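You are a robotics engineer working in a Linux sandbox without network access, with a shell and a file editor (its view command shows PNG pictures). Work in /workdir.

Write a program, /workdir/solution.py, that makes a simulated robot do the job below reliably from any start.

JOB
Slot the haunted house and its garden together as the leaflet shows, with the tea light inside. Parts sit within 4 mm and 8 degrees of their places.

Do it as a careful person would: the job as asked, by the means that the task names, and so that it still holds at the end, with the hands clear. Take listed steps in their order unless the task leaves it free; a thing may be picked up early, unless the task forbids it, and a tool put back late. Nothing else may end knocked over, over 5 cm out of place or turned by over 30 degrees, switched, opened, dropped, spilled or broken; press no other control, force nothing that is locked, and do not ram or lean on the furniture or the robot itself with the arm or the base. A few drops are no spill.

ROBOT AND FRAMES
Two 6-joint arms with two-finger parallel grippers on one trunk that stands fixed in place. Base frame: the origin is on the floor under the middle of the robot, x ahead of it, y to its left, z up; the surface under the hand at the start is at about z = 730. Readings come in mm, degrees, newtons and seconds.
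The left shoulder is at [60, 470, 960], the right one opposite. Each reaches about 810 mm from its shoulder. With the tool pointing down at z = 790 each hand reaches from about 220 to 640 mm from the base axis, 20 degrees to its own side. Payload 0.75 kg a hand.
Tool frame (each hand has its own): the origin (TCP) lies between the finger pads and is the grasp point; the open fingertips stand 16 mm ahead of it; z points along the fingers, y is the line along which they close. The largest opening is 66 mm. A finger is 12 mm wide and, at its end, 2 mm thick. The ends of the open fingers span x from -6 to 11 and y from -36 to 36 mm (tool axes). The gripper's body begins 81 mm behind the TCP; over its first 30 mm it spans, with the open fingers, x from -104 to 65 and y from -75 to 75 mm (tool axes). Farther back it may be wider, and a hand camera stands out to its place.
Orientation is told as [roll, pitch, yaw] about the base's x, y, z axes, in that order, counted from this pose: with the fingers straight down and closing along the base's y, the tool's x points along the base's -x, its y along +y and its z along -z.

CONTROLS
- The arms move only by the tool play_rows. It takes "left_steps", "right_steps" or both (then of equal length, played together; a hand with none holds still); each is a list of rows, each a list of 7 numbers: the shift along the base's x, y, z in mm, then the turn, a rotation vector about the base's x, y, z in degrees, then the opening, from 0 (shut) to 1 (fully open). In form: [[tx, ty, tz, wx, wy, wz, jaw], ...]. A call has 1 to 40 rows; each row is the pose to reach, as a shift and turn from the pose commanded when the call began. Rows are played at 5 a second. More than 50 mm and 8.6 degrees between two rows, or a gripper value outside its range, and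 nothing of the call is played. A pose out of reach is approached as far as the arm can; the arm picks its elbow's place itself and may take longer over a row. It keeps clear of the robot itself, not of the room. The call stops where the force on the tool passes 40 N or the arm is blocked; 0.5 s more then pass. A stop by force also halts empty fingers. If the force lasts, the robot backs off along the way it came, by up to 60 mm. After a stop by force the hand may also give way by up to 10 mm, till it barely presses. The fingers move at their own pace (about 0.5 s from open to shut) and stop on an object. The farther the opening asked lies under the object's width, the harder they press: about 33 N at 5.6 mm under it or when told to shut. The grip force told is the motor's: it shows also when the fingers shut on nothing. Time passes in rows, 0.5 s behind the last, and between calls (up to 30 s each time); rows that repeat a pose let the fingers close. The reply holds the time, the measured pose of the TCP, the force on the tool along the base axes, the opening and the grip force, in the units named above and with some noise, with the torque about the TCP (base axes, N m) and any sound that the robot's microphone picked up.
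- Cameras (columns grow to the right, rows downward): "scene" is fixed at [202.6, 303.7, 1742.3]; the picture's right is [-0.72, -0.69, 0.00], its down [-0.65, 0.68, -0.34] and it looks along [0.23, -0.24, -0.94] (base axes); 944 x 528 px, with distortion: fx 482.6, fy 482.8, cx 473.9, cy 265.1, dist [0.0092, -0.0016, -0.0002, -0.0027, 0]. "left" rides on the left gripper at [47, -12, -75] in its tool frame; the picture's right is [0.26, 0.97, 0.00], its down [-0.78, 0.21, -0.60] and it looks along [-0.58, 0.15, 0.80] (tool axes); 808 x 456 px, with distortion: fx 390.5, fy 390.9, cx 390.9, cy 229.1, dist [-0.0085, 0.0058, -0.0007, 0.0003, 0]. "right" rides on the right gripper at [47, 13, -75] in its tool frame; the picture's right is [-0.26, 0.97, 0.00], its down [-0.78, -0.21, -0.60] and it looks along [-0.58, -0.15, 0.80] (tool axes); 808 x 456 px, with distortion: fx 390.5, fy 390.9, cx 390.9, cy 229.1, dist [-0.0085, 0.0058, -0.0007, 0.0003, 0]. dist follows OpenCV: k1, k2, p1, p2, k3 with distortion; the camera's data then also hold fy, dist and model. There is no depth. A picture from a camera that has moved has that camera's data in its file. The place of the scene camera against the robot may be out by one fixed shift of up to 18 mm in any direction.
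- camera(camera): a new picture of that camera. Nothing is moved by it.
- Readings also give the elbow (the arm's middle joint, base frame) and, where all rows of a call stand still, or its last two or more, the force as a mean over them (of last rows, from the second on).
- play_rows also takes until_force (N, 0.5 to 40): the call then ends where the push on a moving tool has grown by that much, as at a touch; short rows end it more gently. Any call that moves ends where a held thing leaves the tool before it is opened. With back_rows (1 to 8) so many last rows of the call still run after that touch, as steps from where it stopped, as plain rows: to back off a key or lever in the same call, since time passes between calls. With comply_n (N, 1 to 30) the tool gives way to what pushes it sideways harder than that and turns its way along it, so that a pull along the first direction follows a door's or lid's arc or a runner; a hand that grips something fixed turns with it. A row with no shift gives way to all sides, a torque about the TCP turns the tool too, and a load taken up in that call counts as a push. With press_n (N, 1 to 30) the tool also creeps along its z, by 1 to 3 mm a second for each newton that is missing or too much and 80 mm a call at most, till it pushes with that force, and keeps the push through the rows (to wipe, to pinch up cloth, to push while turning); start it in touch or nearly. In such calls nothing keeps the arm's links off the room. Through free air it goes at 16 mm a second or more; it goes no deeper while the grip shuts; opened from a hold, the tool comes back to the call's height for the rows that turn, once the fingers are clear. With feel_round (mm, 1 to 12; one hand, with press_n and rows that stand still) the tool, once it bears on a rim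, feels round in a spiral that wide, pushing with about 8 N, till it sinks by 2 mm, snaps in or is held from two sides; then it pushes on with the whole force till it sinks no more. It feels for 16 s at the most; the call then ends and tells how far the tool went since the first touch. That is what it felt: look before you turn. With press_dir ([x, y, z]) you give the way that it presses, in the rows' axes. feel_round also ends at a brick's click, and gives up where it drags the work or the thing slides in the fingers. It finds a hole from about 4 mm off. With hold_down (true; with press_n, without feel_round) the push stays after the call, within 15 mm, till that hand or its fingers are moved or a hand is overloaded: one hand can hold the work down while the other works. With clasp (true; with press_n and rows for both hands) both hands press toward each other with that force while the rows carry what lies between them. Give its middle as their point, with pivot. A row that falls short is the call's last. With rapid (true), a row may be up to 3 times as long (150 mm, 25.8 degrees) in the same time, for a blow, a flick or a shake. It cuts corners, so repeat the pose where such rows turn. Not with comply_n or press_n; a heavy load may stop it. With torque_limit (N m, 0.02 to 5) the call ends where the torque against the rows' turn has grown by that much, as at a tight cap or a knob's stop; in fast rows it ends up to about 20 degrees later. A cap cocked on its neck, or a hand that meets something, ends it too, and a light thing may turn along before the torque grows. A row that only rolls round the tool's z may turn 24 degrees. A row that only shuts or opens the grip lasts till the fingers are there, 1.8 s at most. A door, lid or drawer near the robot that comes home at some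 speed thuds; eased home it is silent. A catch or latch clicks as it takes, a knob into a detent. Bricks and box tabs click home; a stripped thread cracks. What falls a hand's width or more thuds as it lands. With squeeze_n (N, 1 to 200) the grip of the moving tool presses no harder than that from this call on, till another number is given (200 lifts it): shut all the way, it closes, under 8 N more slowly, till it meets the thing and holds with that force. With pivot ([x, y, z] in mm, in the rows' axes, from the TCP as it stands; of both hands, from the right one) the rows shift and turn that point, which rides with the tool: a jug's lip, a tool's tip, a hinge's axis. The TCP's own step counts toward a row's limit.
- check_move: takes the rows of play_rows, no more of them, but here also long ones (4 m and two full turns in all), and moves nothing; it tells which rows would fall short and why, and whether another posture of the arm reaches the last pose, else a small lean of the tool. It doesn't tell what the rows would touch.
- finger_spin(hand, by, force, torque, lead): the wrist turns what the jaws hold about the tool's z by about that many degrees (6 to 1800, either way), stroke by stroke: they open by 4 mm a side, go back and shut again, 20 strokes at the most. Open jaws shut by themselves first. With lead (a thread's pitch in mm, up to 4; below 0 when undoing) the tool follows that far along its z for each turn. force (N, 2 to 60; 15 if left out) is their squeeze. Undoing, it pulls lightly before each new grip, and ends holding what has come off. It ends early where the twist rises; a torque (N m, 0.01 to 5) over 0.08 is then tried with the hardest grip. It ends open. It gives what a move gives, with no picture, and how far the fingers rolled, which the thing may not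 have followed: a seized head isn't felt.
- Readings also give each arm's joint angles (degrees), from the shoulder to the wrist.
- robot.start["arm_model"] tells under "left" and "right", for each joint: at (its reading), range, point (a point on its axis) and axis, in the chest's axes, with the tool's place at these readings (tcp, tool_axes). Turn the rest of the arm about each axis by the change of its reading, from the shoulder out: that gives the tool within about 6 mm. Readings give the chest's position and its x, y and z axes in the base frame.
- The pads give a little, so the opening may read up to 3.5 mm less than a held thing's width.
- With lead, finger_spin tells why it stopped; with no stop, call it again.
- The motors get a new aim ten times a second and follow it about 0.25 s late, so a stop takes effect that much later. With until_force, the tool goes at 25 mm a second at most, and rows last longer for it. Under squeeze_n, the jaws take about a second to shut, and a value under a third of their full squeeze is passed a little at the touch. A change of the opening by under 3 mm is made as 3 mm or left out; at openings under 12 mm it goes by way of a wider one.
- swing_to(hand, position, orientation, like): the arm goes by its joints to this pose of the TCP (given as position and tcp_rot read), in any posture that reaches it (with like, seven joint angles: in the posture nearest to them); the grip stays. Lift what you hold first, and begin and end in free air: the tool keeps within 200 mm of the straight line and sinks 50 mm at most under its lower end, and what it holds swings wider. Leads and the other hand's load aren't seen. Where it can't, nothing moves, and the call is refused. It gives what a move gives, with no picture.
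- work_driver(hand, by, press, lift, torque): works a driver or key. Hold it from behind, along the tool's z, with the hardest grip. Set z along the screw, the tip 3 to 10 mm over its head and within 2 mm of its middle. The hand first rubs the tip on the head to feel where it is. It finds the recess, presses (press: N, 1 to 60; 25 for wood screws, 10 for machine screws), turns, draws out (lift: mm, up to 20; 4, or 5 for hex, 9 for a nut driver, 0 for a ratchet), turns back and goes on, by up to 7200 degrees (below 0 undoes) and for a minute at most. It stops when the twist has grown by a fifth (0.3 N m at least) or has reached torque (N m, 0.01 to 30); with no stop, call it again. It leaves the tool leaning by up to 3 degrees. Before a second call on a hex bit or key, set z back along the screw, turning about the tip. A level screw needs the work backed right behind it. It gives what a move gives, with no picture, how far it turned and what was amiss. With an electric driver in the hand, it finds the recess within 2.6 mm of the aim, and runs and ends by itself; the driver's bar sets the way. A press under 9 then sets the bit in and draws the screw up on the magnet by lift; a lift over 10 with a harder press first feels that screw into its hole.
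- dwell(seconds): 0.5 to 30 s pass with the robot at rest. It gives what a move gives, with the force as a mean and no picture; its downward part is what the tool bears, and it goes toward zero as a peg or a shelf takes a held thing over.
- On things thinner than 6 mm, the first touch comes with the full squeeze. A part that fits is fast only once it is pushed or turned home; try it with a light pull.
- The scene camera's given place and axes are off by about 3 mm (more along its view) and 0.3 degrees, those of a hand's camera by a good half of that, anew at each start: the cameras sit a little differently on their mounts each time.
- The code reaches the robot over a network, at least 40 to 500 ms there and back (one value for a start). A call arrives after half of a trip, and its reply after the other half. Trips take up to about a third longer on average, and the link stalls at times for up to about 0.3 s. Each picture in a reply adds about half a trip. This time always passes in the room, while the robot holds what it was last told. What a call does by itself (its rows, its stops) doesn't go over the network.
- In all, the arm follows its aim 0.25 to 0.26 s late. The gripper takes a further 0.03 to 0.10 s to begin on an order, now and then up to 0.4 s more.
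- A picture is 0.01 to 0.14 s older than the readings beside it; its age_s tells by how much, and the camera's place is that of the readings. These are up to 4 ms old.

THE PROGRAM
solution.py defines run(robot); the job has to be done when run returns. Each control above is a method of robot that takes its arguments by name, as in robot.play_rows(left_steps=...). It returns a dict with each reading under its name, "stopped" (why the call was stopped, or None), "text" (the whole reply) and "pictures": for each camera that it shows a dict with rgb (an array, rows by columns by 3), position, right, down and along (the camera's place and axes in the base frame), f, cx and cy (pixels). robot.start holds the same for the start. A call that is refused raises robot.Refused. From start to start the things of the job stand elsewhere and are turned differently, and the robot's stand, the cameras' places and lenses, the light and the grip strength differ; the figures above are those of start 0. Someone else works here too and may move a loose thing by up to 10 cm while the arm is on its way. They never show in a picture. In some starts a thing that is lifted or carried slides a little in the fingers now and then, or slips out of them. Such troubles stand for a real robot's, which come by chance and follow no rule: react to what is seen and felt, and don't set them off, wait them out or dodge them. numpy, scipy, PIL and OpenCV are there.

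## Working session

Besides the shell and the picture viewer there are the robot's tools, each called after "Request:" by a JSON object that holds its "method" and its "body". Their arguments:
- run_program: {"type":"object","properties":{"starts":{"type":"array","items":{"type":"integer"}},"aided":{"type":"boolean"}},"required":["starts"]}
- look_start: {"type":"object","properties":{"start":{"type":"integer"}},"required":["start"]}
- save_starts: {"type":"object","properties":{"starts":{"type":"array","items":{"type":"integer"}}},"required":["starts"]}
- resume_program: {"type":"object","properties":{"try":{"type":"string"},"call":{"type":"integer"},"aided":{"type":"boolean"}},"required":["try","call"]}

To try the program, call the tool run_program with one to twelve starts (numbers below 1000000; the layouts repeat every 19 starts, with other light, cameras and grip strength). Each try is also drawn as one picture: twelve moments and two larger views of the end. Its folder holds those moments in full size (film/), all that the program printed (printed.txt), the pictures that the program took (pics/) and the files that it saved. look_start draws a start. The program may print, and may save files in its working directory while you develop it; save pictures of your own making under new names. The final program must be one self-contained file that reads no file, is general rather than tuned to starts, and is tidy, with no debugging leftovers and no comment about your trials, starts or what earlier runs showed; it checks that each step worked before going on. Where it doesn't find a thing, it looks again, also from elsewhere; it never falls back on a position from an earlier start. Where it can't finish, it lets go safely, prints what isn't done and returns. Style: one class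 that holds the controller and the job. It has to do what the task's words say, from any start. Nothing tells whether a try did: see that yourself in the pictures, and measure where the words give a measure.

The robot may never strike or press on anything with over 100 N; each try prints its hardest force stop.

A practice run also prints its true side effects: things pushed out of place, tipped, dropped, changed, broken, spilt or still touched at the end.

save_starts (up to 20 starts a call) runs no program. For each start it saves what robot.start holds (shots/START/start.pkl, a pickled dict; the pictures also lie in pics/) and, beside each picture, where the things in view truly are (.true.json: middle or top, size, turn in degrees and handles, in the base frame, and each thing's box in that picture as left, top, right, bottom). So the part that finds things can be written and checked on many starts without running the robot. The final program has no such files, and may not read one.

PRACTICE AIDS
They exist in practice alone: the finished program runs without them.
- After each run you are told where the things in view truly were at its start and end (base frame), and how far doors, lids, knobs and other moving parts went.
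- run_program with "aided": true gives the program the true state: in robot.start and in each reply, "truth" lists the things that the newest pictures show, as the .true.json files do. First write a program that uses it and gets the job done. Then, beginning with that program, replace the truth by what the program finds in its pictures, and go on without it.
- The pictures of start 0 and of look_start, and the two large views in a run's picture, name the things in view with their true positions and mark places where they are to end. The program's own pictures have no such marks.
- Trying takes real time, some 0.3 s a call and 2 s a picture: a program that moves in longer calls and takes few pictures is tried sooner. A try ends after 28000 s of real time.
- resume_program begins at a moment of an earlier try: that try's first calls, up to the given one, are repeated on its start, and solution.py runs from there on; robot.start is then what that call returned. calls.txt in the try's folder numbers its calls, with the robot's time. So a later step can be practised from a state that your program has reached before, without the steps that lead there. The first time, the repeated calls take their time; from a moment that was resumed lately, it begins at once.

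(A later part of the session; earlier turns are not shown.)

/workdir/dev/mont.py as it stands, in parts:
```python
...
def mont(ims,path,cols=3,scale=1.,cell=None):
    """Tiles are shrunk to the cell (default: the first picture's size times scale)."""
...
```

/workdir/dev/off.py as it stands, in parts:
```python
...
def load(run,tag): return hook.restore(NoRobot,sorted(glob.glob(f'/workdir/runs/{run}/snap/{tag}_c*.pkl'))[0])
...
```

```bash
cd /workdir && cat src/f_job.py
```

```text
# ------------------------------------------------------------------- the job

TABLE_HEIGHT, MAT = 730.0, 9.0
BACKED_OFF = shift(-36 * Z)
LIFT, DETOUR = 17.0, 6.0
# How far a frame may be out before a fit: along its three axes, then about them.
BOARD_PLAY = np.array([4, 4, 3, 0.7, 0.7, 2])
LOOSE_PLAY = np.array([6, 6, 6, 1.5, 1.5, 6])
SLOTTED_PLAY = np.array([1.5, 1.5, 1, 2, 0.7, 1])
GRIP_PLAY = np.array([4, 0.6, 4, 0.5, 5, 0.5])
OWN_VIEW_PLAY = np.array([0.5, 0.5, 0.5, 0.15, 0.15, 0.15])
OTHER_VIEW_PLAY = np.array([3, 3, 3, 0.7, 0.7, 0.7])
# Joint offsets, joint flex per N m, and the camera's seat on its mount.
CALIBRATION_PLAY = np.array([0.7, 1.2, 1.2, 1.5, 1.5, 3, 0.01, 0.15, 0.3, 0.7, 0.7, 0.01,
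                             1.2, 1.2, 1.2, 0.15, 0.15, 0.15])


class HouseBuilder:
    """The controller of both arms, and the job. A step that goes wrong raises RuntimeError."""

    def __init__(self, robot):
        self.robot, self.random, self.kinds = robot, np.random.default_rng(0), kinds()
        self.arms = [self.make_arm(side) for side in MIRROR]
        self.arms[0].other, self.arms[1].other = self.arms[::-1]
        self.note(robot.start)
        self.things, self.set_parts = [], {}
        self.base = frame("base", shape=garden(), play=BOARD_PLAY)
        self.floor = frame("floor", None, shift((TABLE_HEIGHT + 150) * Z),
                           shape=Record(blocks=[np.array([[0, 0, 1, 0]])], sheet=None))

    def make_arm(self, side):
        picture, hand = self.robot.start["pictures"][side], frame(side + " hand")
        mount = inverse(read_pose(self.robot.start, side)) @ picture_pose(picture)
        blank = make_view(picture, mount, 1, [])
        return Record(hand=hand, side=side, grip=frame("grip", hand), held=None, command=None,
                      opening=FULL_OPENING, read_mount=mount, mount=mount, gain=np.ones(3),
                      lens=blank.lens, size=blank.size, calibration=np.zeros(18),
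                      lag=np.zeros((2, 6)))

    # ---- moving

    def locate(self, arm, read):
        arm.read = joints_for(arm.side, read)
        arm.joints = arm.read + joint_errors(arm.side, arm.calibration, arm.read)
        arm.hand.local = tool_pose(arm.side, arm.joints)

    def note(self, reply):
        for arm in self.arms:
            self.locate(arm, read_pose(reply, arm.side))
            arm.width = reply[arm.side + "_grip_width"]

    def lag_of(self, arm, joints, ways):
        return joint_lag(arm.side, joints, ways) + arm.lag[0] + ways * arm.lag[1]

    def take_command(self, arm):
        """Commands the pose that the arm rests in, so that rows have a known origin."""
        arm.command = tool_pose(arm.side, arm.read - self.lag_of(arm, arm.read, 0))
        angles = Rotation.from_matrix((arm.command @ TOOL_DOWN)[:3, :3]).as_euler("xyz", degrees=True)
        try:
            self.note(self.robot.swing_to(hand=arm.side, position=arm.command[:3, 3].tolist(),
                                          orientation=angles.tolist()))
        except self.robot.Refused:
            pass

    def send(self, arm, poses):
        """Plays commanded poses as rows, in as many calls as they need."""
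        queue = []
        for start, end in zip([arm.command, *poses], poses):
            size = step_of(inverse(start) @ end)
            count = 1 + int(max(length(size[:3]) / 45, length(size[3:]) / 7))
            queue += list(between(start, end, np.arange(1, count + 1) / count))
        while queue:
            batch = np.array(queue[:40])
            spins = step_of(batch @ inverse(arm.command))[:, 3:]
            count = np.argmax(np.r_[length(spins) > 120, True])
            rows = np.c_[batch[:, :3, 3] - arm.command[:3, 3], spins,
                         np.full(len(batch), arm.opening / FULL_OPENING)][:count]
            reply = self.robot.play_rows(**{arm.side + "_steps": rows.round(4).tolist()})
            self.note(reply)
            arm.command, queue = batch[count - 1], queue[count:]
            short = [key for key in reply if "out of reach" in key]
            if reply["stopped"] or short:
                self.take_command(arm)
                raise RuntimeError(f"the {arm.side} arm stopped: {reply['stopped'] or reply[short[0]]}")

    def follow(self, arm, path, touching=False):
        """Moves along true joint angles, one set a row, leading each joint by its lag."""
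        if np.isnan(path).any():
            raise RuntimeError(f"the {arm.side} arm doesn't reach that far")
        path, ways = np.vstack([arm.joints, path]), [np.zeros(6)]
        for change in np.diff(path, axis=0):
            ways.append(np.clip(ways[-1] + change / 0.04, -1, 1))
        ways[0] = 0.8 * ways[min(2, len(ways) - 1)]
        read = path - joint_errors(arm.side, arm.calibration, path)
        read = path - joint_errors(arm.side, arm.calibration, read)
        self.send(arm, tool_pose(arm.side, read - self.lag_of(arm, read, np.array(ways))))
        if not touching:
            miss = np.clip(arm.joints - path[-1], -0.5, 0.5) * (np.abs(ways[-1]) > 0.99)
            arm.lag += 0.2 * np.array([miss, miss * ways[-1]])

    def glide(self, arm, pose, pitch=4.0, touching=False):
        """Moves the hand straight to a pose, so many mm a row."""
        size = step_of(inverse(world(arm.hand)) @ pose)
        count = 1 + int(max(length(size[:3]), 2 * length(size[3:])) / pitch)
        shares = np.r_[np.arange(0.5, count), count] / count
        self.follow(arm, joints_for(arm.side, between(world(arm.hand), pose, shares)), touching)

    def settle(self, arm, pose, tolerance, pitch=4.0):
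        """Glides to a pose, and corrects till the readings agree with it."""
        for _ in range(4):
            self.glide(arm, pose, pitch)
            miss = step_of(inverse(pose) @ world(arm.hand))
            if length(miss[:3]) < tolerance and length(miss[3:]) < 0.7 * tolerance:
                return

    def set_opening(self, arm, opening):
        if opening != arm.opening:
            arm.opening = opening
            self.send(arm, [arm.command])

    # ---- finding a way

    def bodies(self, arm, joints=None):
        joints = arm.joints if joints is None else joints
        return [frame("gripper", None, tool_pose(arm.side, joints), shape=gripper(arm.side, round(arm.width))),
                frame("forearm", None, joint_frames(arm.side, joints)[2], shape=FOREARM_BULK)]

    def obstacles(self, but):
        return [self.floor] + [thing for thing in self.things if thing is not but]

    def in_hand(self, arm):
        return inverse(world(arm.hand)) @ world(arm.held)

    def clearance(self, arm, joints, obstacles, enough=ROOMY):
        hands = tool_pose(arm.side, joints)
        movers = [(gripper(arm.side, round(arm.width)), hands),
                  (FOREARM_BULK, joint_frames(arm.side, joints)[2])]
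        if arm.held:
            movers.append((arm.held.shape, hands @ self.in_hand(arm)))
        return np.min([gaps_between(model, poses, obstacles, enough) for model, poses in movers], axis=0)

    def rows_through(self, arm, corners):
        """Joint angles along straight lines between postures, eased at both ends."""
        fine = np.vstack([np.linspace(a, b, 25) for a, b in zip(corners, corners[1:])])
        hands = tool_pose(arm.side, fine)
        sizes = step_of(inverse(hands[:-1]) @ hands[1:])
        efforts = np.max([length(sizes[:, :3]) / 32, length(sizes[:, 3:]) / 6.5,
                          np.abs(np.diff(fine, axis=0)).max(1) / 8], axis=0)
        done = np.r_[0, np.cumsum(efforts + 1e-6)]
        paces = np.r_[0.2, 0.5, np.ones(int(done[-1])), 0.6, 0.3, 0.1]
        marks = np.cumsum(paces) / paces.sum() * done[-1]
        return np.stack([np.interp(marks, done, angles) for angles in fine.T], axis=1)

    def find_path(self, arm, goal):
        """A free way to a posture: straight, or over poses above its two ends."""
        obstacles = self.obstacles(arm.held) + self.bodies(arm.other)
        ends = np.array([arm.joints, goal])
        hands, gaps = tool_pose(arm.side, ends), self.clearance(arm, ends, obstacles, 25)
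        inward = unit((shoulder(arm.side) - hands[:, :3, 3]) * (1, 1, 0))
        best, best_slack = None, -8 if gaps[1] > 0 else 0
        for attempt in range(50 if gaps[1] > 0 else 0):
            rises = self.random.uniform(0, 220, (2, 1)) if attempt > 4 else 40 * attempt
            offsets = rises * (Z + inward * self.random.uniform(0, 0.2 + attempt / 25, (2, 1)))
            vias = joints_for(arm.side, shift(offsets + self.random.normal(0, attempt, (2, 3))) @ hands)
            vias = vias[joint_room(vias) > -4]
            path = self.rows_through(arm, [arm.joints, *vias, goal])
            poses = tool_pose(arm.side, path)
            away = length(poses[:, None, :3, 3] - hands[:, :3, 3])
            wanted = np.minimum(25, (gaps + 0.3 * away).min(1))
            found = self.clearance(arm, path, obstacles, 25)
            slack = (found - wanted).min()
            if slack > -2:
                return path
            if slack > best_slack and found.min() > min(4, gaps.min() - 1):
                best, best_slack = path, slack
        return best

    def travel(self, arm, goal):
        """Goes to a posture by a free way; an idle other arm steps aside where it must."""
        if joint_room(goal) < -4:
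            raise RuntimeError(f"the {arm.side} arm doesn't reach that far")
        idle = not arm.other.held
        crowded = idle and self.clearance(arm, goal[None], self.bodies(arm.other))[0] < 45
        path = None if crowded else self.find_path(arm, goal)
        if path is None and idle:
            self.park(arm.other)
            path = self.find_path(arm, goal)
        if path is None:
            raise RuntimeError(f"the {arm.side} arm finds no free way")
        self.follow(arm, path)

    def park(self, arm):
        pose = shift((330, -340 * MIRROR[arm.side], 1040)) @ TOOL_DOWN
        path = self.find_path(arm, joints_for(arm.side, pose))
        if path is not None:
            self.follow(arm, path)

    # ---- looking

    def look(self, arm):
        picture = self.robot.camera(camera=arm.side)["pictures"][arm.side]
        self.locate(arm, picture_pose(picture) @ inverse(arm.read_mount))
        view = make_view(picture, world(arm.hand) @ arm.mount, arm.gain,
                         self.bodies(arm) + self.bodies(arm.other))
        view.side = arm.side
        return view

    def viewpoints(self, arm, focus, near, far, count=30):
        """Free postures with the camera on a point, the handiest first."""
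        tries, spread = 4000, self.random.uniform
        outward = heading(focus - shoulder(arm.side))
        hands = (turn(Z, outward + spread(-80, 80, tries)) @ turn(Y, -spread(-20, 88, tries))
                 @ TOOL_DOWN @ turn(Z, spread(-180, 180, tries)))
        sights = (hands @ arm.mount)[:, :3, :3] @ unit((0, -0.15, 1))
        hands[:, :3, 3] = focus - sights * spread(near, far, (tries, 1)) - hands[:, :3, :3] @ arm.mount[:3, 3]
        joints = joints_for(arm.side, hands)
        costs = strain(joints) + np.abs(joints - arm.joints).max(1) / 60 + spread(0, 2, tries)
        joints = joints[np.argsort(costs)[:min(8 * count, np.isfinite(costs).sum())]]
        joints = joints[self.clearance(arm, joints, self.obstacles(arm.held), 26) > 25]
        if arm.other.held:
            joints = joints[self.clearance(arm, joints, self.bodies(arm.other)) > 45]
        if not len(joints):
            raise RuntimeError(f"the {arm.side} camera gets no view")
        return joints[:count]

    def holder_of(self, thing):
        return next((arm for arm in self.arms if arm.held is thing), None)

    def freedom(self, thing):
        return (thing.parent, GRIP_PLAY) if self.holder_of(thing) else (thing, thing.play)

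    def aim_at(self, arm, thing, anchors=(), near=130, far=260, then=None):
        """Takes the camera to where it will place a thing best, by itself or against anchors."""
        def doubt(joints):
            view = self.foresee(arm, joints)
            free = [(thing, (3, 3, 3, 1, 3, 1))] + [(view, OTHER_VIEW_PLAY)] * bool(anchors)
            detour = np.abs(joints - arm.joints).max() + (0 if then is None else np.abs(joints - then).max())
            return foreseen_doubt(view, [thing, *anchors], self.things, free) + detour / 1200

        self.set_opening(arm, FULL_OPENING)
        focus = carry(world(thing), thing.shape.middle * (0.4 if anchors else 1))
        self.travel(arm, min(self.viewpoints(arm, focus, near, far), key=doubt))

    def measure(self, views, targets, needed, search=14, free=None):
        """Fits things to views. Unless the needed ones agree with them, all stays as it was."""
        free = (free or [self.freedom(thing) for thing in targets]) + [
            (view, OWN_VIEW_PLAY if view.side == views[0].side else OTHER_VIEW_PLAY) for view in views[1:]]
        before = [node.local for node, _ in free]
        result = fit(views, targets, self.things, free, search)
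        if all(count >= 20 and share > 0.45 for count, share in (agreement(result, thing) for thing in needed)):
            return result
        for (node, _), local in zip(free, before):
            node.local = local
        return None

    def recognise(self, thing, views, tiles, attitudes, key=None):
        """Puts a thing at its likeliest place in the views, and tells how well it fits there."""
        others, best = [other for other in self.things if not rides_on(other, thing)], (0, thing.local)
        found = sorted((sighting for view in views
                        for sighting in sightings(view, thing, others, tiles, attitudes, key)[:3]),
                       key=lambda sighting: -sighting[0])
        for _, thing.local in found[:3]:
            result = fit(views, [thing], others + [thing], [(thing, thing.play)], 0, (7, 5, 3, 2))
            best = max(best, (rating_of(result, thing), thing.local), key=lambda rated: rated[0])
        rating, thing.local = best
        return rating

    def yaws(self, thing, span, around=0.0):
        """Turns about the upright, close enough together for the thing to be recognised."""
        reach = length(thing.shape.cloud[:, :2]).max()
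        count = int(np.radians(span) * reach / (1.7 * max(3, thing.shape.radius / 25))) + 1
        return turn(Z, around + ((np.arange(count) + 0.5) / count - 0.5) * span)

    def bench_tiles(self, z):
        return grid(np.arange(220, 780, TILE), np.arange(-810, 811, TILE), [z])

    def foresee(self, arm, joints):
        """The view that a posture would give, without its picture."""
        camera = tool_pose(arm.side, joints) @ arm.mount
        return frame("view", None, camera, lens=arm.lens, size=arm.size, screens=screens_for(
            camera, self.bodies(arm, joints) + self.bodies(arm.other)))

    def shown_in(self, view, spots):
        """Whether a view shows spots on the bench whole, with the room above them."""
        eye = world(view)[:3, 3]
        around = (spots + np.array([(30, 0, 0), (-30, 0, 0), (0, 30, 0), (0, -30, 0), (0, 0, 70)])[:, None])
        around = around.reshape(-1, 3)
        clear = in_frame(view, pixels(view, around)) & ~hidden_by_robot(view, around)
        return clear.reshape(5, -1).all(0) & (length(spots - eye) < 460)

    def survey_views(self, centre, reach=np.inf):
        """Pictures that cover the bench, from a centre outward."""
        unseen = grid(np.arange(270, 700, 42), np.arange(-660, 661, 44), [centre[2]])
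        unseen = unseen[length(unseen - centre) < reach]
        while len(unseen):
            remoteness = length((unseen - centre) * (1, 0.7, 1))
            spot, worth = unseen[remoteness.argmin()], np.exp((remoteness.min() - remoteness) / 150)
            arm, seen = self.arms[int(spot[1] < 0)], length(unseen - spot) < 1
            try:
                self.set_opening(arm, FULL_OPENING)
                self.travel(arm, max(self.viewpoints(arm, spot, 290, 390, 40), key=lambda joints:
                                     worth @ self.shown_in(self.foresee(arm, joints), unseen)))
                view = self.look(arm)
                seen |= self.shown_in(view, unseen)
                yield view
            except RuntimeError:
                seen = length(unseen - spot) < 60
            unseen = unseen[~seen]

    # ---- finding the base, and calibrating the arms on it

    def find_base(self):
        top = TABLE_HEIGHT + MAT + SLAB
        for view in self.survey_views(np.array([470, 0, top])):
            self.base.play = 3 * BOARD_PLAY
            if self.recognise(self.base, [view], self.bench_tiles(top), self.yaws(self.base, 360), GREEN) > 0.55:
                self.things.append(self.base)
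                return
        raise RuntimeError("the base is nowhere to be seen")

    def sight_base(self, arm):
        """The base's pose in the camera, with its weights; None where it isn't seen well."""
        view, pose = self.look(arm), self.base.local
        attitudes = self.yaws(self.base, 16, heading(pose[:2, 0]))
        result = (self.recognise(self.base, [view], [pose[:3, 3]], attitudes) > 0.5
                  and self.measure([view], [self.base], [self.base], 0))
        seen, self.base.local = inverse(world(view)) @ self.base.local, pose
        if not result:
            return None
        lawn = carry(world(view) @ seen, grid(np.arange(-135, 140, 15), (-60, -15, 15, 90), [0]))
        lawn = pixels(view, lawn[~hidden_by_robot(view, lawn)])
        colour = np.median(sample(view.rgb, lawn[in_frame(view, lawn)][None])[0], axis=0)
        doubt = inverse(result.information) + np.diag((0.3, 0.3, 0.3, 0.08, 0.08, 0.08)) ** 2
        return Record(arm=arm, read=arm.read, seen=seen, gain=arm.gain * colour / GREEN,
                      weights=np.linalg.cholesky(inverse(doubt)).T)

    def solve_calibration(self, sights):
        def base_at(values):
            return shift(values[36:39]) @ turn(Z, values[39])

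        def misses(values):
            found = [values[:36] / np.tile(CALIBRATION_PLAY, 2),
                     [(values[38] - TABLE_HEIGHT - MAT - SLAB) / 3]]
            for arm, calibration in zip(self.arms, values[:36].reshape(2, 18)):
                own = [sight for sight in sights if sight.arm is arm]
                if own:
                    read, seen, weights = (np.array([getattr(sight, key) for sight in own])
                                           for key in ("read", "seen", "weights"))
                    cameras = (tool_pose(arm.side, read + joint_errors(arm.side, calibration, read))
                               @ arm.read_mount @ moved(calibration[12:]))
                    found.append((weights @ step_of(inverse(cameras @ seen) @ base_at(values))[..., None]).ravel())
            return np.concatenate(found)

        start = np.r_[self.arms[0].calibration, self.arms[1].calibration,
                      self.base.local[:3, 3], heading(self.base.local[:2, 0])]
        values = least_squares(misses, start, loss="soft_l1", f_scale=2).x
        self.base.local = base_at(values)
        for arm, arm.calibration in zip(self.arms, values[:36].reshape(2, 18)):
            arm.mount = arm.read_mount @ moved(arm.calibration[12:])
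            self.locate(arm, tool_pose(arm.side, arm.read))

    def calibrate(self):
        """Each camera looks at the base from postures as unlike as can be."""
        sights = []
        for arm in self.arms:
            tried, own = [], []
            while len(own) < 7:
                if len(tried) == 14:
                    raise RuntimeError(f"the {arm.side} camera doesn't see the base well")
                focus = carry(self.base.local, np.r_[self.random.uniform(-40, 40, 2), 0])
                choices = self.viewpoints(arm, focus, 200, 330, 80)
                choices = choices[(tool_pose(arm.side, choices) @ arm.mount)[:, 2, 2] < -0.6]
                novelty = np.min([length((choices - joints) * (2, 2, 2, 1, 1, 0.7))
                                  for joints in tried or [arm.joints]], axis=0)
                tried.append(choices[novelty.argmax() if tried else novelty.argmin()])
                self.travel(arm, tried[-1])
                sight = self.sight_base(arm)
                if sight:
                    own.append(sight)
                    arm.gain = np.median([sight.gain for sight in own], axis=0)
                    self.solve_calibration(sights + own)
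            sights += own
            self.park(arm)
        self.base.play = BOARD_PLAY
        self.mat = self.base.local[2, 3] - SLAB

    # ---- finding the parts

    def missing(self):
        names = [task.name for task in LEAFLET] + ["rack", "rack", "leaflet"]
        for thing in self.things:
            if thing.name in names:
                names.remove(thing.name)
        return names

    def new_part(self, name, play):
        return frame(name, shape=self.kinds[name].shape, kind=self.kinds[name], play=play, sunk=10)

    def find_cards(self, rack, views):
        """Takes the best fitting cards in a rack one by one, as the front ones hide others."""
        tiles = carry(rack.local, grid((-38, 38), (-76, 0, 76), [0]))
        while True:
            rated = []
            for name in dict.fromkeys(self.missing()):
                if name in self.kinds and self.kinds[name].shape.sheet is not None:
                    part = self.new_part(name, SLOTTED_PLAY * (2, 2, 1, 1, 1, 1))
                    sunk = -10 - min(0, part.shape.cloud[:, 2].min() * 10 / TAB)
                    attitude = shift(sunk * Z) @ turn(Z, heading(rack.local[:2, 0]) + 90)
                    rated.append((self.recognise(part, views, tiles, [attitude]), part))
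            count = len(self.things)
            for rating, part in sorted(rated, key=lambda pair: -pair[0]):
                spot = part.local[:3, 3]
                if rating > 0.55 and all(length((spot - world(other)[:3, 3])[:2]) > 35
                                         for other in self.things if other.parent is rack):
                    attach(part, rack)
                    part.play = SLOTTED_PLAY
                    self.things.append(part)
            if len(self.things) == count:
                return

    def read_rack(self, rack):
        """Looks at the faces of a rack's cards from two sides."""
        arm, views = self.arms[int(rack.local[1, 3] < 0)], []
        front = rack.local[:3, 0] * -np.sign(rack.local[0, 0])
        for sideways in (-0.3, 0.3):
            wanted = -(front + Z + sideways * rack.local[:3, 1])
            focus = carry(rack.local, 25 * Z)
            choices = self.viewpoints(arm, focus, 240, 320, 80)
            cameras = tool_pose(arm.side, choices) @ arm.mount
            askew = angle_between(cameras[:, :3, 2], wanted) + 40 * (1 - np.abs(cameras[:, :3, 0] @ rack.local[:3, 1]))
            self.travel(arm, choices[askew.argmin()])
            views.append(self.look(arm))
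        attitudes = self.yaws(rack, 10, heading(rack.local[:2, 0]))
        if self.recognise(rack, views, [rack.local[:3, 3]], attitudes) > 0.4:
            self.find_cards(rack, views)
        if not any(thing.parent is rack for thing in self.things):
            self.things.remove(rack)
        return views

    def resting_attitudes(self, part):
        low = part.shape.cloud[:, 2].min()
        upright = self.yaws(part, 360 / len(part.kind.turns)) @ shift(-low * Z)
        lying = turn(Z, np.arange(0, 360, 6)) @ shift((-57, 0, 18)) @ turn(Y, 90)
        return [upright] + [lying] * (part.name == "tower")

    def find_loose(self, name, view):
        """Seeks a thing that stands by itself in a view."""
        if name == "leaflet":
            thing = frame(name, shape=leaflet(), play=3 * BOARD_PLAY)
            searches = [(self.mat, self.yaws(thing, 16), None)]
        elif name == "rack":
            thing = frame(name, shape=slab(82.5, 120.5, WOOD, GRAIN), play=BOARD_PLAY)
            searches = [(self.mat + SLAB, self.yaws(thing, 180), WOOD)]
        else:
            thing = self.new_part(name, LOOSE_PLAY)
            searches = [(self.mat, attitudes, thing.kind.key) for attitudes in self.resting_attitudes(thing)]
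        for z, attitudes, key in searches:
            if self.recognise(thing, [view], self.bench_tiles(z), attitudes, key) > 0.55:
                self.things.append(thing)
                return thing
        return None

    def survey(self):
        """Looks over the bench till every thing is found, and a second time if need be."""
        for _ in range(2):
            for first in self.survey_views(self.base.local[:3, 3] - SLAB * Z):
                views = [first]
                for view in views:
                    for name in reversed(self.missing()):
                        if name not in self.kinds or self.kinds[name].shape.sheet is None:
                            thing = self.find_loose(name, view)
                            if thing and name == "rack":
                                views += self.read_rack(thing)
                if all(name in self.kinds and self.kinds[name].shape.sheet is not None for name in self.missing()):
                    break
            for rack in [thing for thing in self.things if thing.name == "rack"] * 2:
                if self.missing():
                    self.read_rack(rack)
            if not self.missing():
                return
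```

```bash
cd /workdir && cat src/g_job.py dev/hook.py dev/planoff.py solution.py dev/build.py dev/off.py dev/ov.py
```

```text
    # ---- choosing grasps

    def grasp_costs(self, arm, part, pose, grasps, rise):
        """What grasps cost for lifting a part from a pose or setting it there, and the part's
        best turn for each; infinite where the arm can't."""
        hands = (pose @ part.kind.turns[:, None] @ grasps).reshape(-1, 4, 4)
        sweep = np.stack([hands, hands @ BACKED_OFF, shift(rise / 2 * Z) @ hands, shift(rise * Z) @ hands])
        strains = strain(joints_for(arm.side, sweep))
        costs = strains[0] + 0.3 * strains.max(0) + (angle_between(hands[:, :3, 2], -Z) / 50) ** 2
        ground = min(self.mat, carry(pose, part.shape.cloud)[:, 2].min())
        obstacles = [frame("floor", None, shift(ground * Z), shape=self.floor.shape)] + self.obstacles(part)[1:]
        gaps = np.full(len(hands), 12.0)
        for poses in sweep:
            open_ = np.isfinite(costs) & (gaps > 1.5)
            gaps[open_] = np.minimum(gaps[open_], gaps_between(
                gripper(arm.side, part.kind.opening), poses[open_], obstacles, 12))
        costs = np.where(gaps > 1.5, costs + (12 - gaps) ** 2 / 60, np.inf).reshape(-1, len(grasps))
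        return costs.min(0), part.kind.turns[costs.argmin(0)]

    def meeting_place(self, giver, part, held_by, taken_by):
        """The giver's posture for passing a part over in free air; None where there is none."""
        taker, tries = giver.other, 6000
        poses = shift(self.random.uniform((280, -110, 950), (460, 110, 1090), (tries, 3)))
        poses[:, :3, :3] = Rotation.random(tries, self.random).as_matrix()
        postures = [joints_for(arm.side, poses @ grasp @ back) for arm, grasp in ((giver, held_by), (taker, taken_by))
                    for back in (np.eye(4), BACKED_OFF)]
        costs = sum(map(strain, postures)) + sum(np.abs(postures[k][:, 3:]).sum(1) for k in (0, 2)) / 150
        for k in np.argsort(costs)[:min(12, np.isfinite(costs).sum())]:
            giving, taking = self.bodies(giver, postures[0][k]), self.bodies(taker, postures[2][k])
            gaps = [gaps_between(body.shape, body.local[None], self.obstacles(part) + others)[0]
                    for body, others in zip(giving + taking, (taking[1:], taking, [], []))]
            if min(gaps) > 30:
                return postures[0][k]
        return None

    def plan_handover(self, giver, part, grasps, costs, onward):
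        """The cheapest pair of grasps that both hands can have on a part at once."""
        kind, best = part.kind, None
        usable = np.isfinite(onward)
        takes = (kind.turns[:, None] @ kind.grasps[usable]).reshape(-1, 4, 4)
        take_costs = np.tile(onward[usable], len(kind.turns))
        for k in np.argsort(costs)[:np.isfinite(costs).sum()]:
            totals = costs[k] + take_costs
            hopeful = np.flatnonzero((totals < (best.cost if best else np.inf))
                                     & (angle_between(takes[:, :3, 2], grasps[k, :3, 2]) > 70)
                                     & (length(takes[:, :3, 3] - grasps[k, :3, 3]) > 22))
            holder = [frame("gripper", None, grasps[k], shape=gripper(giver.side, kind.opening))]
            gaps = gaps_between(gripper(giver.other.side, kind.opening), takes[hopeful], holder, 12)
            totals = np.where(gaps > 4, totals[hopeful] + (12 - gaps) ** 2 / 25, np.inf)
            if len(totals) and totals.min() < (best.cost if best else np.inf):
                take = takes[hopeful[totals.argmin()]]
                posture = self.meeting_place(giver, part, grasps[k], take)
                if posture is not None:
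                    best = Record(cost=totals.min(), index=k, take=take, posture=posture, stopover=None)
        return best

    def plan_stopover(self, arm, part, grasps, costs, onward):
        """The cheapest free spot of the lawn where a solid part can stand while it changes hands."""
        best, others = None, [thing for thing in self.obstacles(part)[1:] if thing is not self.base]
        spots = shift(grid(np.arange(-100, 101, 40), (-65, -35, 0, 35, 65), [-part.shape.cloud[:, 2].min()]))
        spots = spots @ turn(Z, self.random.uniform(0, 360, len(spots)))
        spots = spots[(length(spots[:, :2, 3] - (-116, 50)) > 55)
                      & (gaps_between(part.shape, world(self.base) @ spots, others) > 25)]
        for spot in spots:
            pose = world(self.base) @ spot
            there = costs + self.grasp_costs(arm, part, pose, grasps, LIFT)[0]
            if there.min() < (best.cost if best else np.inf):
                cost = there.min() + min(
                    (self.grasp_costs(taker, part, pose, part.kind.grasps, LIFT)[0] + onward[taker.side]).min()
                    for taker in self.arms)
                if cost < (best.cost if best else np.inf):
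                    best = Record(cost=cost, index=there.argmin(), take=None, stopover=spot)
        return best

    def plan(self, part, task):
        """The cheapest way on for a part: straight to its place, by a handover, or by a stopover."""
        kind, holder = part.kind, self.holder_of(part)
        goal, rise = world(self.support_for(task)) @ task.place, task.depth + 8
        onward = {arm.side: kind.costs + self.grasp_costs(arm, part, goal, kind.grasps, rise)[0]
                  for arm in self.arms}
        starts = []
        for arm in [holder] if holder else self.arms:
            if holder:
                grasps, costs = inverse(self.in_hand(arm))[None], np.zeros(1)
                straight = self.grasp_costs(arm, part, goal, grasps, rise)[0]
            else:
                costs, turns = self.grasp_costs(arm, part, world(part), kind.grasps, part.sunk + 7)
                grasps, straight, costs = turns @ kind.grasps, costs + onward[arm.side], costs + kind.costs
            starts.append((arm, grasps, costs, straight))
        options = [Record(arm=arm, grasp=grasps[straight.argmin()], cost=straight.min(), take=None, stopover=None)
                   for arm, grasps, _, straight in starts]
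        for arm, grasps, costs, _ in starts:
            if min(option.cost for option in options) > costs.min() + onward[arm.other.side].min() + DETOUR:
                found = [self.plan_handover(arm, part, grasps, costs, onward[arm.other.side])]
            else:
                found = []
            if part.shape.sheet is None and min(option.cost for option in options) > costs.min() + 2 * DETOUR:
                found.append(self.plan_stopover(arm, part, grasps, costs, onward))
            for option in filter(None, found):
                option.arm, option.grasp = arm, grasps[option.index]
                option.cost += DETOUR if option.stopover is None else 1.5 * DETOUR
                options.append(option)
        best = min(options, key=lambda option: option.cost)
        if not np.isfinite(best.cost):
            raise RuntimeError(f"no grasp takes the {part.name} to its place")
        return best

    def support_for(self, task):
        if task.on == "base":
            return self.base
        return next(thing for thing in self.things if thing.name == task.on)

"""Development wrapper: logs, overlays, snapshots."""
import os
os.environ.setdefault('OMP_NUM_THREADS','1');os.environ.setdefault('OPENBLAS_NUM_THREADS','1')
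import sys,time,pickle,functools,traceback,cv2,numpy as np
cv2.setNumThreads(1)
import job as J
from dbg import draw
LOG=None;T0=time.time();STATE=dict(calls=0,clock=0,pic=0,n=0,depth=0)
def log(*a):
    global LOG
    LOG=LOG or open('trace.txt','w')
    print('%6.0f c%d'%(STATE['clock'],STATE['calls']),' '*STATE['depth'],*a,file=LOG,flush=True)
J.log=log
class Tap:
    def __init__(s,r): s.r=r;s.start=r.start;s.Refused=r.Refused
    def __getattr__(s,n):
        f=getattr(s.r,n)
        def g(**k):
            STATE['calls']+=1
            try:o=f(**k)
            except s.r.Refused as e: log('REFUSED',n,e);raise
            STATE['clock']=o.get('clock',STATE['clock']);STATE['last']=o if n!='camera' else STATE.get('last')
            odd={k:v for k,v in o.items() if v and not k.startswith(('left_','right_','chest','text','clock','pictures','left joints','right joints'))}
            if odd: log('ODD',n,odd)
            return o
        return g
def wrap(name,after=None,enter=False):
    f=getattr(J.HouseBuilder,name,None)
    if f is None: return
    @functools.wraps(f)
    def g(s,*a,**k):
        if enter: log('>',name,*[getattr(x,'side',None) or getattr(x,'name','') for x in a if isinstance(x,J.Record)]);STATE['depth']+=1
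        try: r=f(s,*a,**k)
        except RuntimeError as e:
            if enter: log('!',name,e)
            raise
        finally:
            if enter: STATE['depth']-=1
        if after: after(s,r,*a,**k)
        return r
    setattr(J.HouseBuilder,name,g)
def after_look(s,v,arm):
    STATE['pic']+=1;v.n=STATE['pic'];v.call=STATE['calls']
    if KEEP: pickle.dump((dict(vars(v),rgb=v.rgb.astype(np.float16),tones=None),[(t.name,J.world(t)) for t in s.things]),open('view%03d.pkl'%v.n,'wb'))
_fit=J.fit
def fit(*a,**k):
    r=_fit(*a,**k);STATE['fit']=r;r.moved=[(n.name,n.local) for n,_ in a[3]]
    if STATE.get('measuring'): r.images=[draw(v,r.edges,1) for v in a[0]]
    return r
J.fit=fit
_measure=J.HouseBuilder.measure
def measure(s,views,targets,*a,**k):
    before=[J.world(t) for t in targets];STATE['measuring']=True
    try: r=_measure(s,views,targets,*a,**k)
    finally: STATE['measuring']=False
    f=STATE['fit'];STATE['n']+=1;os.makedirs('ov',exist_ok=True);cv2.imwrite('ov/%03d.jpg'%STATE['n'],np.hstack(f.images))
    log('M%d'%STATE['n'],'ok' if r else 'BAD',[v.n for v in views],*['| %s %s %s'%(t.name,' '.join('%d/%.2f'%J.agreement(f,t,v) for v in views),J.step_of(J.inverse(b)@J.world(t)).round(1)) for t,b in zip(targets,before)])
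    return r
J.HouseBuilder.measure=measure
wrap('look',after_look)
wrap('recognise',lambda s,r,t,views,*a,**k: r>.25 and log('R',t.name,[v.n for v in views],'%.2f'%r,J.step_of(J.world(t)).round(1)))
def after_follow(s,r,arm,path,*a,**k):
    o=STATE['last'];log('f',arm.side[0],len(path),'miss',(J.world(arm.hand)[:3,3]-J.tool_pose(arm.side,path[-1])[:3,3]).round(1),(arm.joints-path[-1]).round(2),'q',arm.joints.round().astype(int),'F',o[arm.side+'_force'],'w',arm.width)
wrap('follow',after_follow)
for n in 'find_base calibrate survey read_rack park aim_at take seat hand_over set_part release hunt lift check_part next_move first_grasp'.split(): wrap(n,enter=True)
KEEP=False
def snapshot(b,tag):
    d={k:v for k,v in vars(b).items() if k!='robot'};os.makedirs('snap',exist_ok=True)
    pickle.dump((d,{k:STATE[k] for k in('calls','pic','n')}),open('snap/%s_c%d.pkl'%(tag,STATE['calls']),'wb'))
def restore(robot,path):
    d,st=pickle.load(open(path,'rb'));b=J.HouseBuilder.__new__(J.HouseBuilder);vars(b).update(d);b.robot=Tap(robot);STATE.update(st)
    b.kinds=J.kinds()
    for t in b.things:
        if hasattr(t,'kind'): t.kind=b.kinds[t.name];t.shape=t.kind.shape
    return b
def listing(b):
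    for t in b.things: log('T',t.name,J.step_of(J.world(t)).round(1))
import sys; sys.path.insert(0,'/workdir/dev')
from off import *
import json,time
def truth(s):
    out={}
    for f in glob.glob(f'/workdir/shots/{s}/pics/*.true.json'):
        T=json.load(open(f));T=T if isinstance(T,list) else T['things']
        for t in T: out[t['name'],tuple(t['centre'])]=t
    return list(out.values())
REL=[('door wall',615,280),('window wall',615,407),('side wall',550,280),('side wall',550,407),('fence',490,280),('fence',490,407),('black tree',615,-190),('brown tree',616,-305),('ghost',550,-190),('bat',550,-290),('gravestone',490,-170),('gravestone',490,-240),('pumpkin',490,-315)]
def scene(s):
    class R: start=pickle.load(open(f'/workdir/shots/{s}/start.pkl','rb'));Refused=Exception
    b=HouseBuilder(R);T=truth(s);g={t['name']:t for t in T};b.mat=739;b.floor.local=shift(739*Z)
    ref=[n for n in('door wall','window wall','black tree') if n in g][0];r=[x for x in REL if x[0]==ref][0]
    B=shift((*g[ref]['centre'][:2],0))@turn(Z,g[ref]['yaw']+90)@shift((-r[1],-r[2],0))
    b.base.local=shift((*g['garden base']['centre'][:2],751))@turn(Z,g['garden base']['yaw']);b.things=[b.base,frame('leaflet',None,B@shift((660,44,739)),shape=leaflet())]
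    racks=[frame('rack',None,B@shift((553,y,751)),shape=slab(82.5,120.5,WOOD,GRAIN),play=BOARD_PLAY) for y in(344,-256)];b.things+=racks
    for n,x,y in REL:
        p=b.new_part(n,SLOTTED_PLAY);p.local=B@shift((x,y,741 if n in('side wall','brown tree') else 751))@turn(Z,90);attach(p,racks[y<0]);b.things.append(p)
    for n,d in(('tea light',(316,29)),('roof',(354,316)),('tower',(364,-446)),('cap',(352,-341))):
        p=b.new_part(n,LOOSE_PLAY)
        if n in g:
            t=g[n];p.local=shift((*t['centre'][:2],t['foot_top_z'][0] if n!='roof' else 739))@turn(Z,t['yaw'])
            if t['tilt']>45: p.local=p.local@shift((-57,0,18))@turn(Y,90)
        else: p.local=B@shift((*d,749 if n=='cap' else 735))@turn(Z,s*20)
        if n=='cap' and s in(9,12,16,17,18): p.local=B@shift((675,-215,749))@turn(Z,s*20)
        b.things.append(p)
    for a in b.arms: b.locate(a,shift((330,-340*MIRROR[a.side],1040))@TOOL_DOWN)
    return b
if __name__=='__main__':
  for s in map(int,sys.argv[1:]):
    b=scene(s);out=[];t0=time.time();done=[]
    for task in LEAFLET:
        part=[t for t in b.things if t.name==task.name and t not in done][0];done.append(part)
        try:
            o=b.plan(part,task);lean=angle_between((world(part)@o.grasp)[:3,2],-Z)
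            out.append('%s:%s%s%.0f'%(task.name[:3],o.arm.side[0],'H' if o.take is not None else 'S' if o.stopover is not None else '',o.cost))
        except RuntimeError as e:
            k=part.kind;goal=world(b.support_for(task))@task.place
            out.append('%s:XX(p%s,g%s)'%(task.name[:3],[int(np.isfinite(b.grasp_costs(a,part,world(part),k.grasps,17)[0]).sum()) for a in b.arms],[int(np.isfinite(b.grasp_costs(a,part,goal,k.grasps,task.depth+8)[0]).sum()) for a in b.arms]))
        part.parent=b.support_for(task);part.local=task.place
    print(s,' '.join(out).replace(', ','/'),'t%.0f'%(time.time()-t0),flush=True)
import sys; sys.path.insert(0,'/workdir/dev')
import hook,job as J,time
def run(robot):
    hook.KEEP=True
    b=J.HouseBuilder(hook.Tap(robot))
    for a in b.arms: b.take_command(a)
    b.find_base();b.calibrate()
    for a in b.arms: hook.log(a.calibration,a.gain,a.lag)
    hook.snapshot(b,'cal');b.survey();hook.listing(b);hook.snapshot(b,'survey')
    print(b.missing(),hook.STATE['clock'],time.process_time())
import glob,sys
def source(): return ''.join(open(f).read() for f in sorted(glob.glob('/workdir/src/[a-z]_*.py')))
if __name__=='__main__':
    open(sys.argv[1] if len(sys.argv)>1 else '/workdir/dev/job.py','w').write(source().rstrip()+'\n')
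import sys,pickle,glob,os; sys.path.insert(0,'/workdir/dev')
import hook,job as J,numpy as np,cv2
from job import *
from dbg import draw;from mont import mont
hook.LOG=sys.stdout
class NoRobot: start=None;Refused=Exception
def load(run,tag): return hook.restore(NoRobot,sorted(glob.glob(f'/workdir/runs/{run}/snap/{tag}_c*.pkl'))[0])
def view(run,n):
    d,T=pickle.load(open(f'/workdir/runs/{run}/view%03d.pkl'%n,'rb'));v=Record(**d);v.rgb=v.rgb.astype(np.float32);v.tones=tone(v.rgb);v.T=T;return v
import sys;sys.path.insert(0,'/workdir/dev')
import cv2;from mont import mont
run,cols,scale=sys.argv[1],int(sys.argv[2]),float(sys.argv[3]);ims=[]
for n in sys.argv[4:]:
    im=cv2.imread(f'/workdir/runs/{run}/ov/%03d.jpg'%int(n))
    for k in range(0,im.shape[1],808):
        p=im[:,k:k+808].copy();cv2.putText(p,n,(5,30),0,1,(0,255,255),2);ims.append(p)
mont(ims,'/workdir/pics/g.png',cols,scale)
```

View /workdir/start0/pics/000_scene.png

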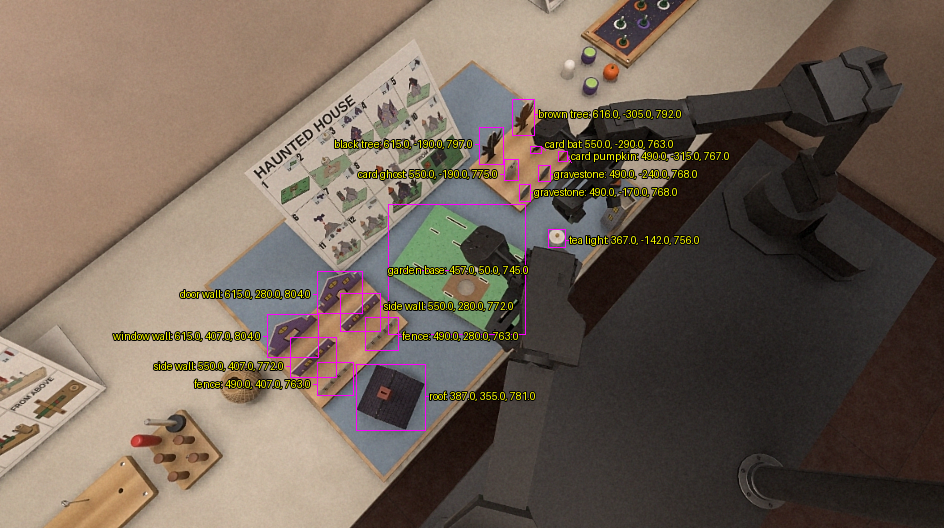

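```bash
cd /workdir && python3 dev/build.py && python3 dev/planoff.py 1 0 && ls runs && cat dev/dbg.py dev/mont.py && python3 - <<'E'
import json
T=json.load(open('/workdir/shots/1/pics/000_scene.true.json'))
print(type(T))
for t in (T if isinstance(T,list) else T['things'])[:30]: print(t)
E
```

```text
1 tea:l3 doo:l1 win:l1 sid:l3 sid:XX(p[269/0],g[0/0]) roo:l0 bat:r4 tow:rH8 cap:rS11 bla:r1 bro:r2 gra:r2 gra:r1 pum:XX(p[0/151],g[0/0]) gho:rH12 fen:l1 fen:l2 t6
0 tea:r6 doo:l2 win:l1 sid:l2 sid:l3 roo:l0 bat:r4 tow:r1 cap:r1 bla:XX(p[0/40],g[12/0]) bro:rH11 gra:XX(p[0/130],g[0/0]) gra:XX(p[0/151],g[0/0]) pum:XX(p[0/151],g[0/0]) gho:r3 fen:l5 fen:XX(p[178/0],g[0/0]) t4
002_start5
003_start18
004_start3
005_start3
006_start3
007_start3
008_start1
008_start22
008_start3
009_start3
010_start3
011_start3
012_start3
013_start3
014_start25
014_start3
015_start3
import cv2,numpy as np
import job as J
np.set_printoptions(suppress=True,precision=2,linewidth=200)
def draw(v,es,k=1,gain=1.0,crop=False,gamma=.75):
    im=cv2.resize((255*np.clip(v.rgb*gain/255,0,1)**gamma).astype(np.uint8),None,fx=k,fy=k,interpolation=cv2.INTER_CUBIC)[...,::-1].copy();A=[]
    for e in es:
        if e.view is not v: continue
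        uv=J.pixels(v,J.carry(J.world(e.thing),e.points));ok=e.matched&(np.abs(e.miss)<1.1) if hasattr(e,'miss') else np.ones(len(uv),bool);A.append(uv)
        for p,o in zip(uv,ok): cv2.circle(im,tuple(np.round(((p+.5)*k-.5)*8).astype(int)),6 if k>1 else 4,(0,255,0) if o else (0,0,255),-1,cv2.LINE_AA,3)
    if crop and A:
        A=np.vstack(A);lo=np.maximum(A.min(0)-15,0)*k;hi=(A.max(0)+15)*k;im=im[int(lo[1]):int(hi[1]),int(lo[0]):int(hi[0])]
    return im
import cv2,numpy as np
def mont(ims,path,cols=3,scale=1.,cell=None):
    """Tiles are shrunk to the cell (default: the first picture's size times scale)."""
    w,h=cell or (int(ims[0].shape[1]*scale),int(ims[0].shape[0]*scale))
    out=np.zeros((h*((len(ims)+cols-1)//cols),w*cols,3),np.uint8)
    for i,im in enumerate(ims):
        k=min(w/im.shape[1],h/im.shape[0]);im=cv2.resize(im,(int(im.shape[1]*k),int(im.shape[0]*k)),interpolation=cv2.INTER_AREA if k<1 else cv2.INTER_CUBIC)
        out[i//cols*h:][:im.shape[0],i%cols*w:][:,:im.shape[1]]=im
    cv2.imwrite(path,out)
<class 'dict'>
{'name': 'garden base', 'centre': [430.0, 42.0, 745.0], 'size': [300.0, 200.0, 12.0], 'yaw': -90.0, 'tilt': 0, 'foot_top_z': [739.0, 751.0], 'box': [400, 218, 536, 318]}
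{'name': 'door wall', 'centre': [560.0, 277.0, 804.0], 'size': [108.0, 3.0, 124.0], 'yaw': -90.0, 'tilt': 0, 'foot_top_z': [742.0, 866.0], 'box': [346, 269, 383, 310]}
{'name': 'window wall', 'centre': [560.0, 404.0, 804.0], 'size': [108.0, 3.0, 124.0], 'yaw': -90.0, 'tilt': 0, 'foot_top_z': [742.0, 866.0], 'box': [304, 301, 344, 341]}
{'name': 'side wall', 'centre': [495.0, 277.0, 772.0], 'size': [94.0, 3.0, 63.0], 'yaw': -90.0, 'tilt': 0, 'foot_top_z': [741.0, 804.0], 'box': [366, 288, 398, 323]}
{'name': 'side wall', 'centre': [495.0, 404.0, 772.0], 'size': [94.0, 3.0, 63.0], 'yaw': -90.0, 'tilt': 0, 'foot_top_z': [741.0, 804.0], 'box': [323, 320, 358, 356]}
{'name': 'black tree', 'centre': [559.0, -193.0, 797.0], 'size': [76.0, 3.0, 111.0], 'yaw': -90.0, 'tilt': 0, 'foot_top_z': [742.0, 853.0], 'box': [486, 166, 506, 199]}
{'name': 'brown tree', 'centre': [560.0, -308.0, 792.0], 'size': [76.0, 3.0, 102.0], 'yaw': -90.0, 'tilt': 1, 'foot_top_z': [741.0, 843.0], 'box': [517, 151, 528, 171]}
{'name': 'card ghost', 'centre': [494.0, -193.0, 775.0], 'size': [44.0, 3.0, 67.0], 'yaw': -90.0, 'tilt': 0, 'foot_top_z': [742.0, 809.0], 'box': [508, 192, 519, 212]}
{'name': 'card pumpkin', 'centre': [434.0, -318.0, 767.0], 'size': [46.0, 3.0, 50.0], 'yaw': -90.0, 'tilt': 0, 'foot_top_z': [742.0, 792.0], 'box': [554, 184, 565, 198]}
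{'name': 'gravestone', 'centre': [434.0, -173.0, 768.0], 'size': [32.0, 3.0, 52.0], 'yaw': -90.0, 'tilt': 0, 'foot_top_z': [742.0, 794.0], 'box': [520, 212, 529, 227]}
{'name': 'gravestone', 'centre': [434.0, -243.0, 768.0], 'size': [32.0, 3.0, 52.0], 'yaw': -90.0, 'tilt': 0, 'foot_top_z': [742.0, 794.0], 'box': [537, 198, 546, 213]}
{'name': 'fence', 'centre': [435.0, 277.0, 763.0], 'size': [86.0, 3.0, 42.0], 'yaw': -90.0, 'tilt': 0, 'foot_top_z': [742.0, 784.0], 'box': [385, 310, 409, 337]}
{'name': 'fence', 'centre': [435.0, 404.0, 763.0], 'size': [86.0, 3.0, 42.0], 'yaw': -90.0, 'tilt': 0, 'foot_top_z': [742.0, 784.0], 'box': [343, 343, 374, 371]}
{'name': 'card bat', 'centre': [494.0, -293.0, 763.0], 'size': [58.0, 3.0, 42.0], 'yaw': -90.0, 'tilt': 0, 'foot_top_z': [742.0, 784.0], 'box': [534, 176, 545, 190]}
{'name': 'tea light', 'centre': [281.0, -13.0, 756.0], 'size': [36.0, 36.0, 35.0], 'yaw': 29.0, 'tilt': 0, 'foot_top_z': [739.0, 774.0], 'box': [519, 285, 534, 301]}
{'name': 'roof', 'centre': [306.0, 295.0, 781.0], 'size': [108.0, 96.0, 84.0], 'yaw': -64.0, 'tilt': 0, 'foot_top_z': [739.0, 823.0], 'box': [404, 347, 430, 389]}
```

```bash
cd /workdir && ls runs/012_start3/pics | head -80; ls runs/012_start3 runs/010_start3 runs/011_start3; cat dev/carve.py | head -60
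```

```text
000_left.json
000_left.png
000_right.json
000_right.png
000_scene.json
000_scene.png
008_left.json
008_left.png
010_left.json
010_left.png
012_left.json
012_left.png
021_right.json
021_right.png
026_right.json
026_right.png
043_left.json
043_left.png
045_left.json
045_left.png
047_left.json
047_left.png
056_right.json
056_right.png
061_right.json
061_right.png
077_left.json
077_left.png
079_left.json
079_left.png
081_left.json
081_left.png
089_right.json
089_right.png
094_right.json
094_right.png
109_left.json
109_left.png
111_left.json
111_left.png
113_left.json
113_left.png
121_right.json
121_right.png
125_right.json
125_right.png
runs/010_start3:
calls.txt
film
film.png
log.pkl
pics
printed.txt
solution.py

runs/011_start3:
calls.txt
film
film.png
log.pkl
pics
printed.txt
solution.py

runs/012_start3:
calls.txt
film
film.png
log.pkl
pics
printed.txt
solution.py
import sys,pickle; sys.path.insert(0,'/workdir/dev')
from meas import *
from eng0 import moved,carry,inverse
from scipy.optimize import minimize
L=pickle.load(open('runs/010_start3/log.pkl','rb'))
def T(R,p):
    M=np.eye(4);M[:3,:3]=R;M[:3,3]=p;return M
def prep(tag):
    out=[]
    for P in L['pics']:
        if P['tag']!=tag: continue
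        p=P['p'];o=P['o'];rgb=cv2.undistort(p['rgb'],camK(p),np.array(p['dist']))
        f=cv2.GaussianBlur(rgb,(0,0),0.8).astype(int)
        dark=(f.max(2)<85)&(f.max(2)-f.min(2)<14)|(f.max(2)<40)
        dark=cv2.morphologyEx(dark.astype(np.uint8),cv2.MORPH_CLOSE,np.ones((3,3)))
        out.append((camK(p),T(camR(p),p['position']),T(rpy(o['right_tcp_rot']),o['right_position']),dark))
    return out
def carve(V,G,c,allow=0):
    bad=np.zeros(len(G),np.int8)
    for K,C,H,dark in V:
        A=V[0][2]
        M=inverse(C)@A@moved(c)@inverse(A)@H
        X=carry(M,G);uv=np.round(X[:,:2]/X[:,2:]*np.diag(K)[:2]+K[:2,2]).astype(int)
        ok=(uv>=0).all(1)&(uv<(808,456)).all(1)
        bad[ok]+=dark[uv[ok,1],uv[ok,0]]==0
    return bad<=allow
V1,V0=prep('grip1'),prep('grip0')
def gridp(s,z0=-110):
    x,y,z=np.meshgrid(np.arange(-120,80,s),np.arange(-85,85.1,s),np.arange(z0,25,s),indexing='ij');return np.c_[x.ravel(),y.ravel(),z.ravel()],x.shape
G,sh=gridp(3)
rng=np.random.default_rng(0)
G=G+rng.uniform(-1.5,1.5,G.shape)
w=1+3*(G[:,2]>-40)+3*(G[:,0]>40)
f=lambda x:-(w*carve(V1,G,[x[0],x[1],0,x[2],x[3],0])).sum()-(w*carve(V0,G,[x[0],x[1],0,x[2],x[3],0])).sum()
r=minimize(f,np.zeros(4),method='Nelder-Mead',options=dict(initial_simplex=np.r_[np.zeros((1,4)),np.diag([5,5,2,2])],maxfev=120));print(r.x,r.fun,f(np.zeros(4)))
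c=[r.x[0],r.x[1],0,r.x[2],r.x[3],0]
G,sh=gridp(1.5,-200);ims=[]
for V in(V1,V0):
    m=carve(V,G,c).reshape(sh)
    for ax,rg in((1,(-120,80)),(0,(-85,85))):
        im=np.clip(m.sum(ax).T*12+m.any(ax).T*70,0,255).astype(np.uint8)[::-1]
        im=cv2.cvtColor(cv2.resize(im,None,fx=4.5,fy=4.5,interpolation=0),cv2.COLOR_GRAY2RGB)
        ims.append(grid(im,rg,(-200,25),3,10)[...,::-1])
from mont import mont
mont(ims,'pics/g.png',4,0.85)
```

```bash
cd /workdir && python3 - <<'E'
import sys;sys.path.insert(0,'dev')
import cv2,glob,numpy as np
from mont import mont
fs=[f'runs/012_start3/pics/{n}_right.png' for n in('021','026','056','061')]+sorted(glob.glob('runs/010_start3/pics/*_left.png'))[1:9]
ims=[(255*(cv2.imread(f)/255.)**.55).astype(np.uint8) for f in fs]
print(fs)
mont(ims,'pics/g.png',3,.8)
E
```

```text
['runs/012_start3/pics/021_right.png', 'runs/012_start3/pics/026_right.png', 'runs/012_start3/pics/056_right.png', 'runs/012_start3/pics/061_right.png', 'runs/010_start3/pics/007_left.png', 'runs/010_start3/pics/009_left.png', 'runs/010_start3/pics/011_left.png', 'runs/010_start3/pics/014_left.png', 'runs/010_start3/pics/016_left.png', 'runs/010_start3/pics/018_left.png', 'runs/010_start3/pics/021_left.png', 'runs/010_start3/pics/023_left.png']
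```

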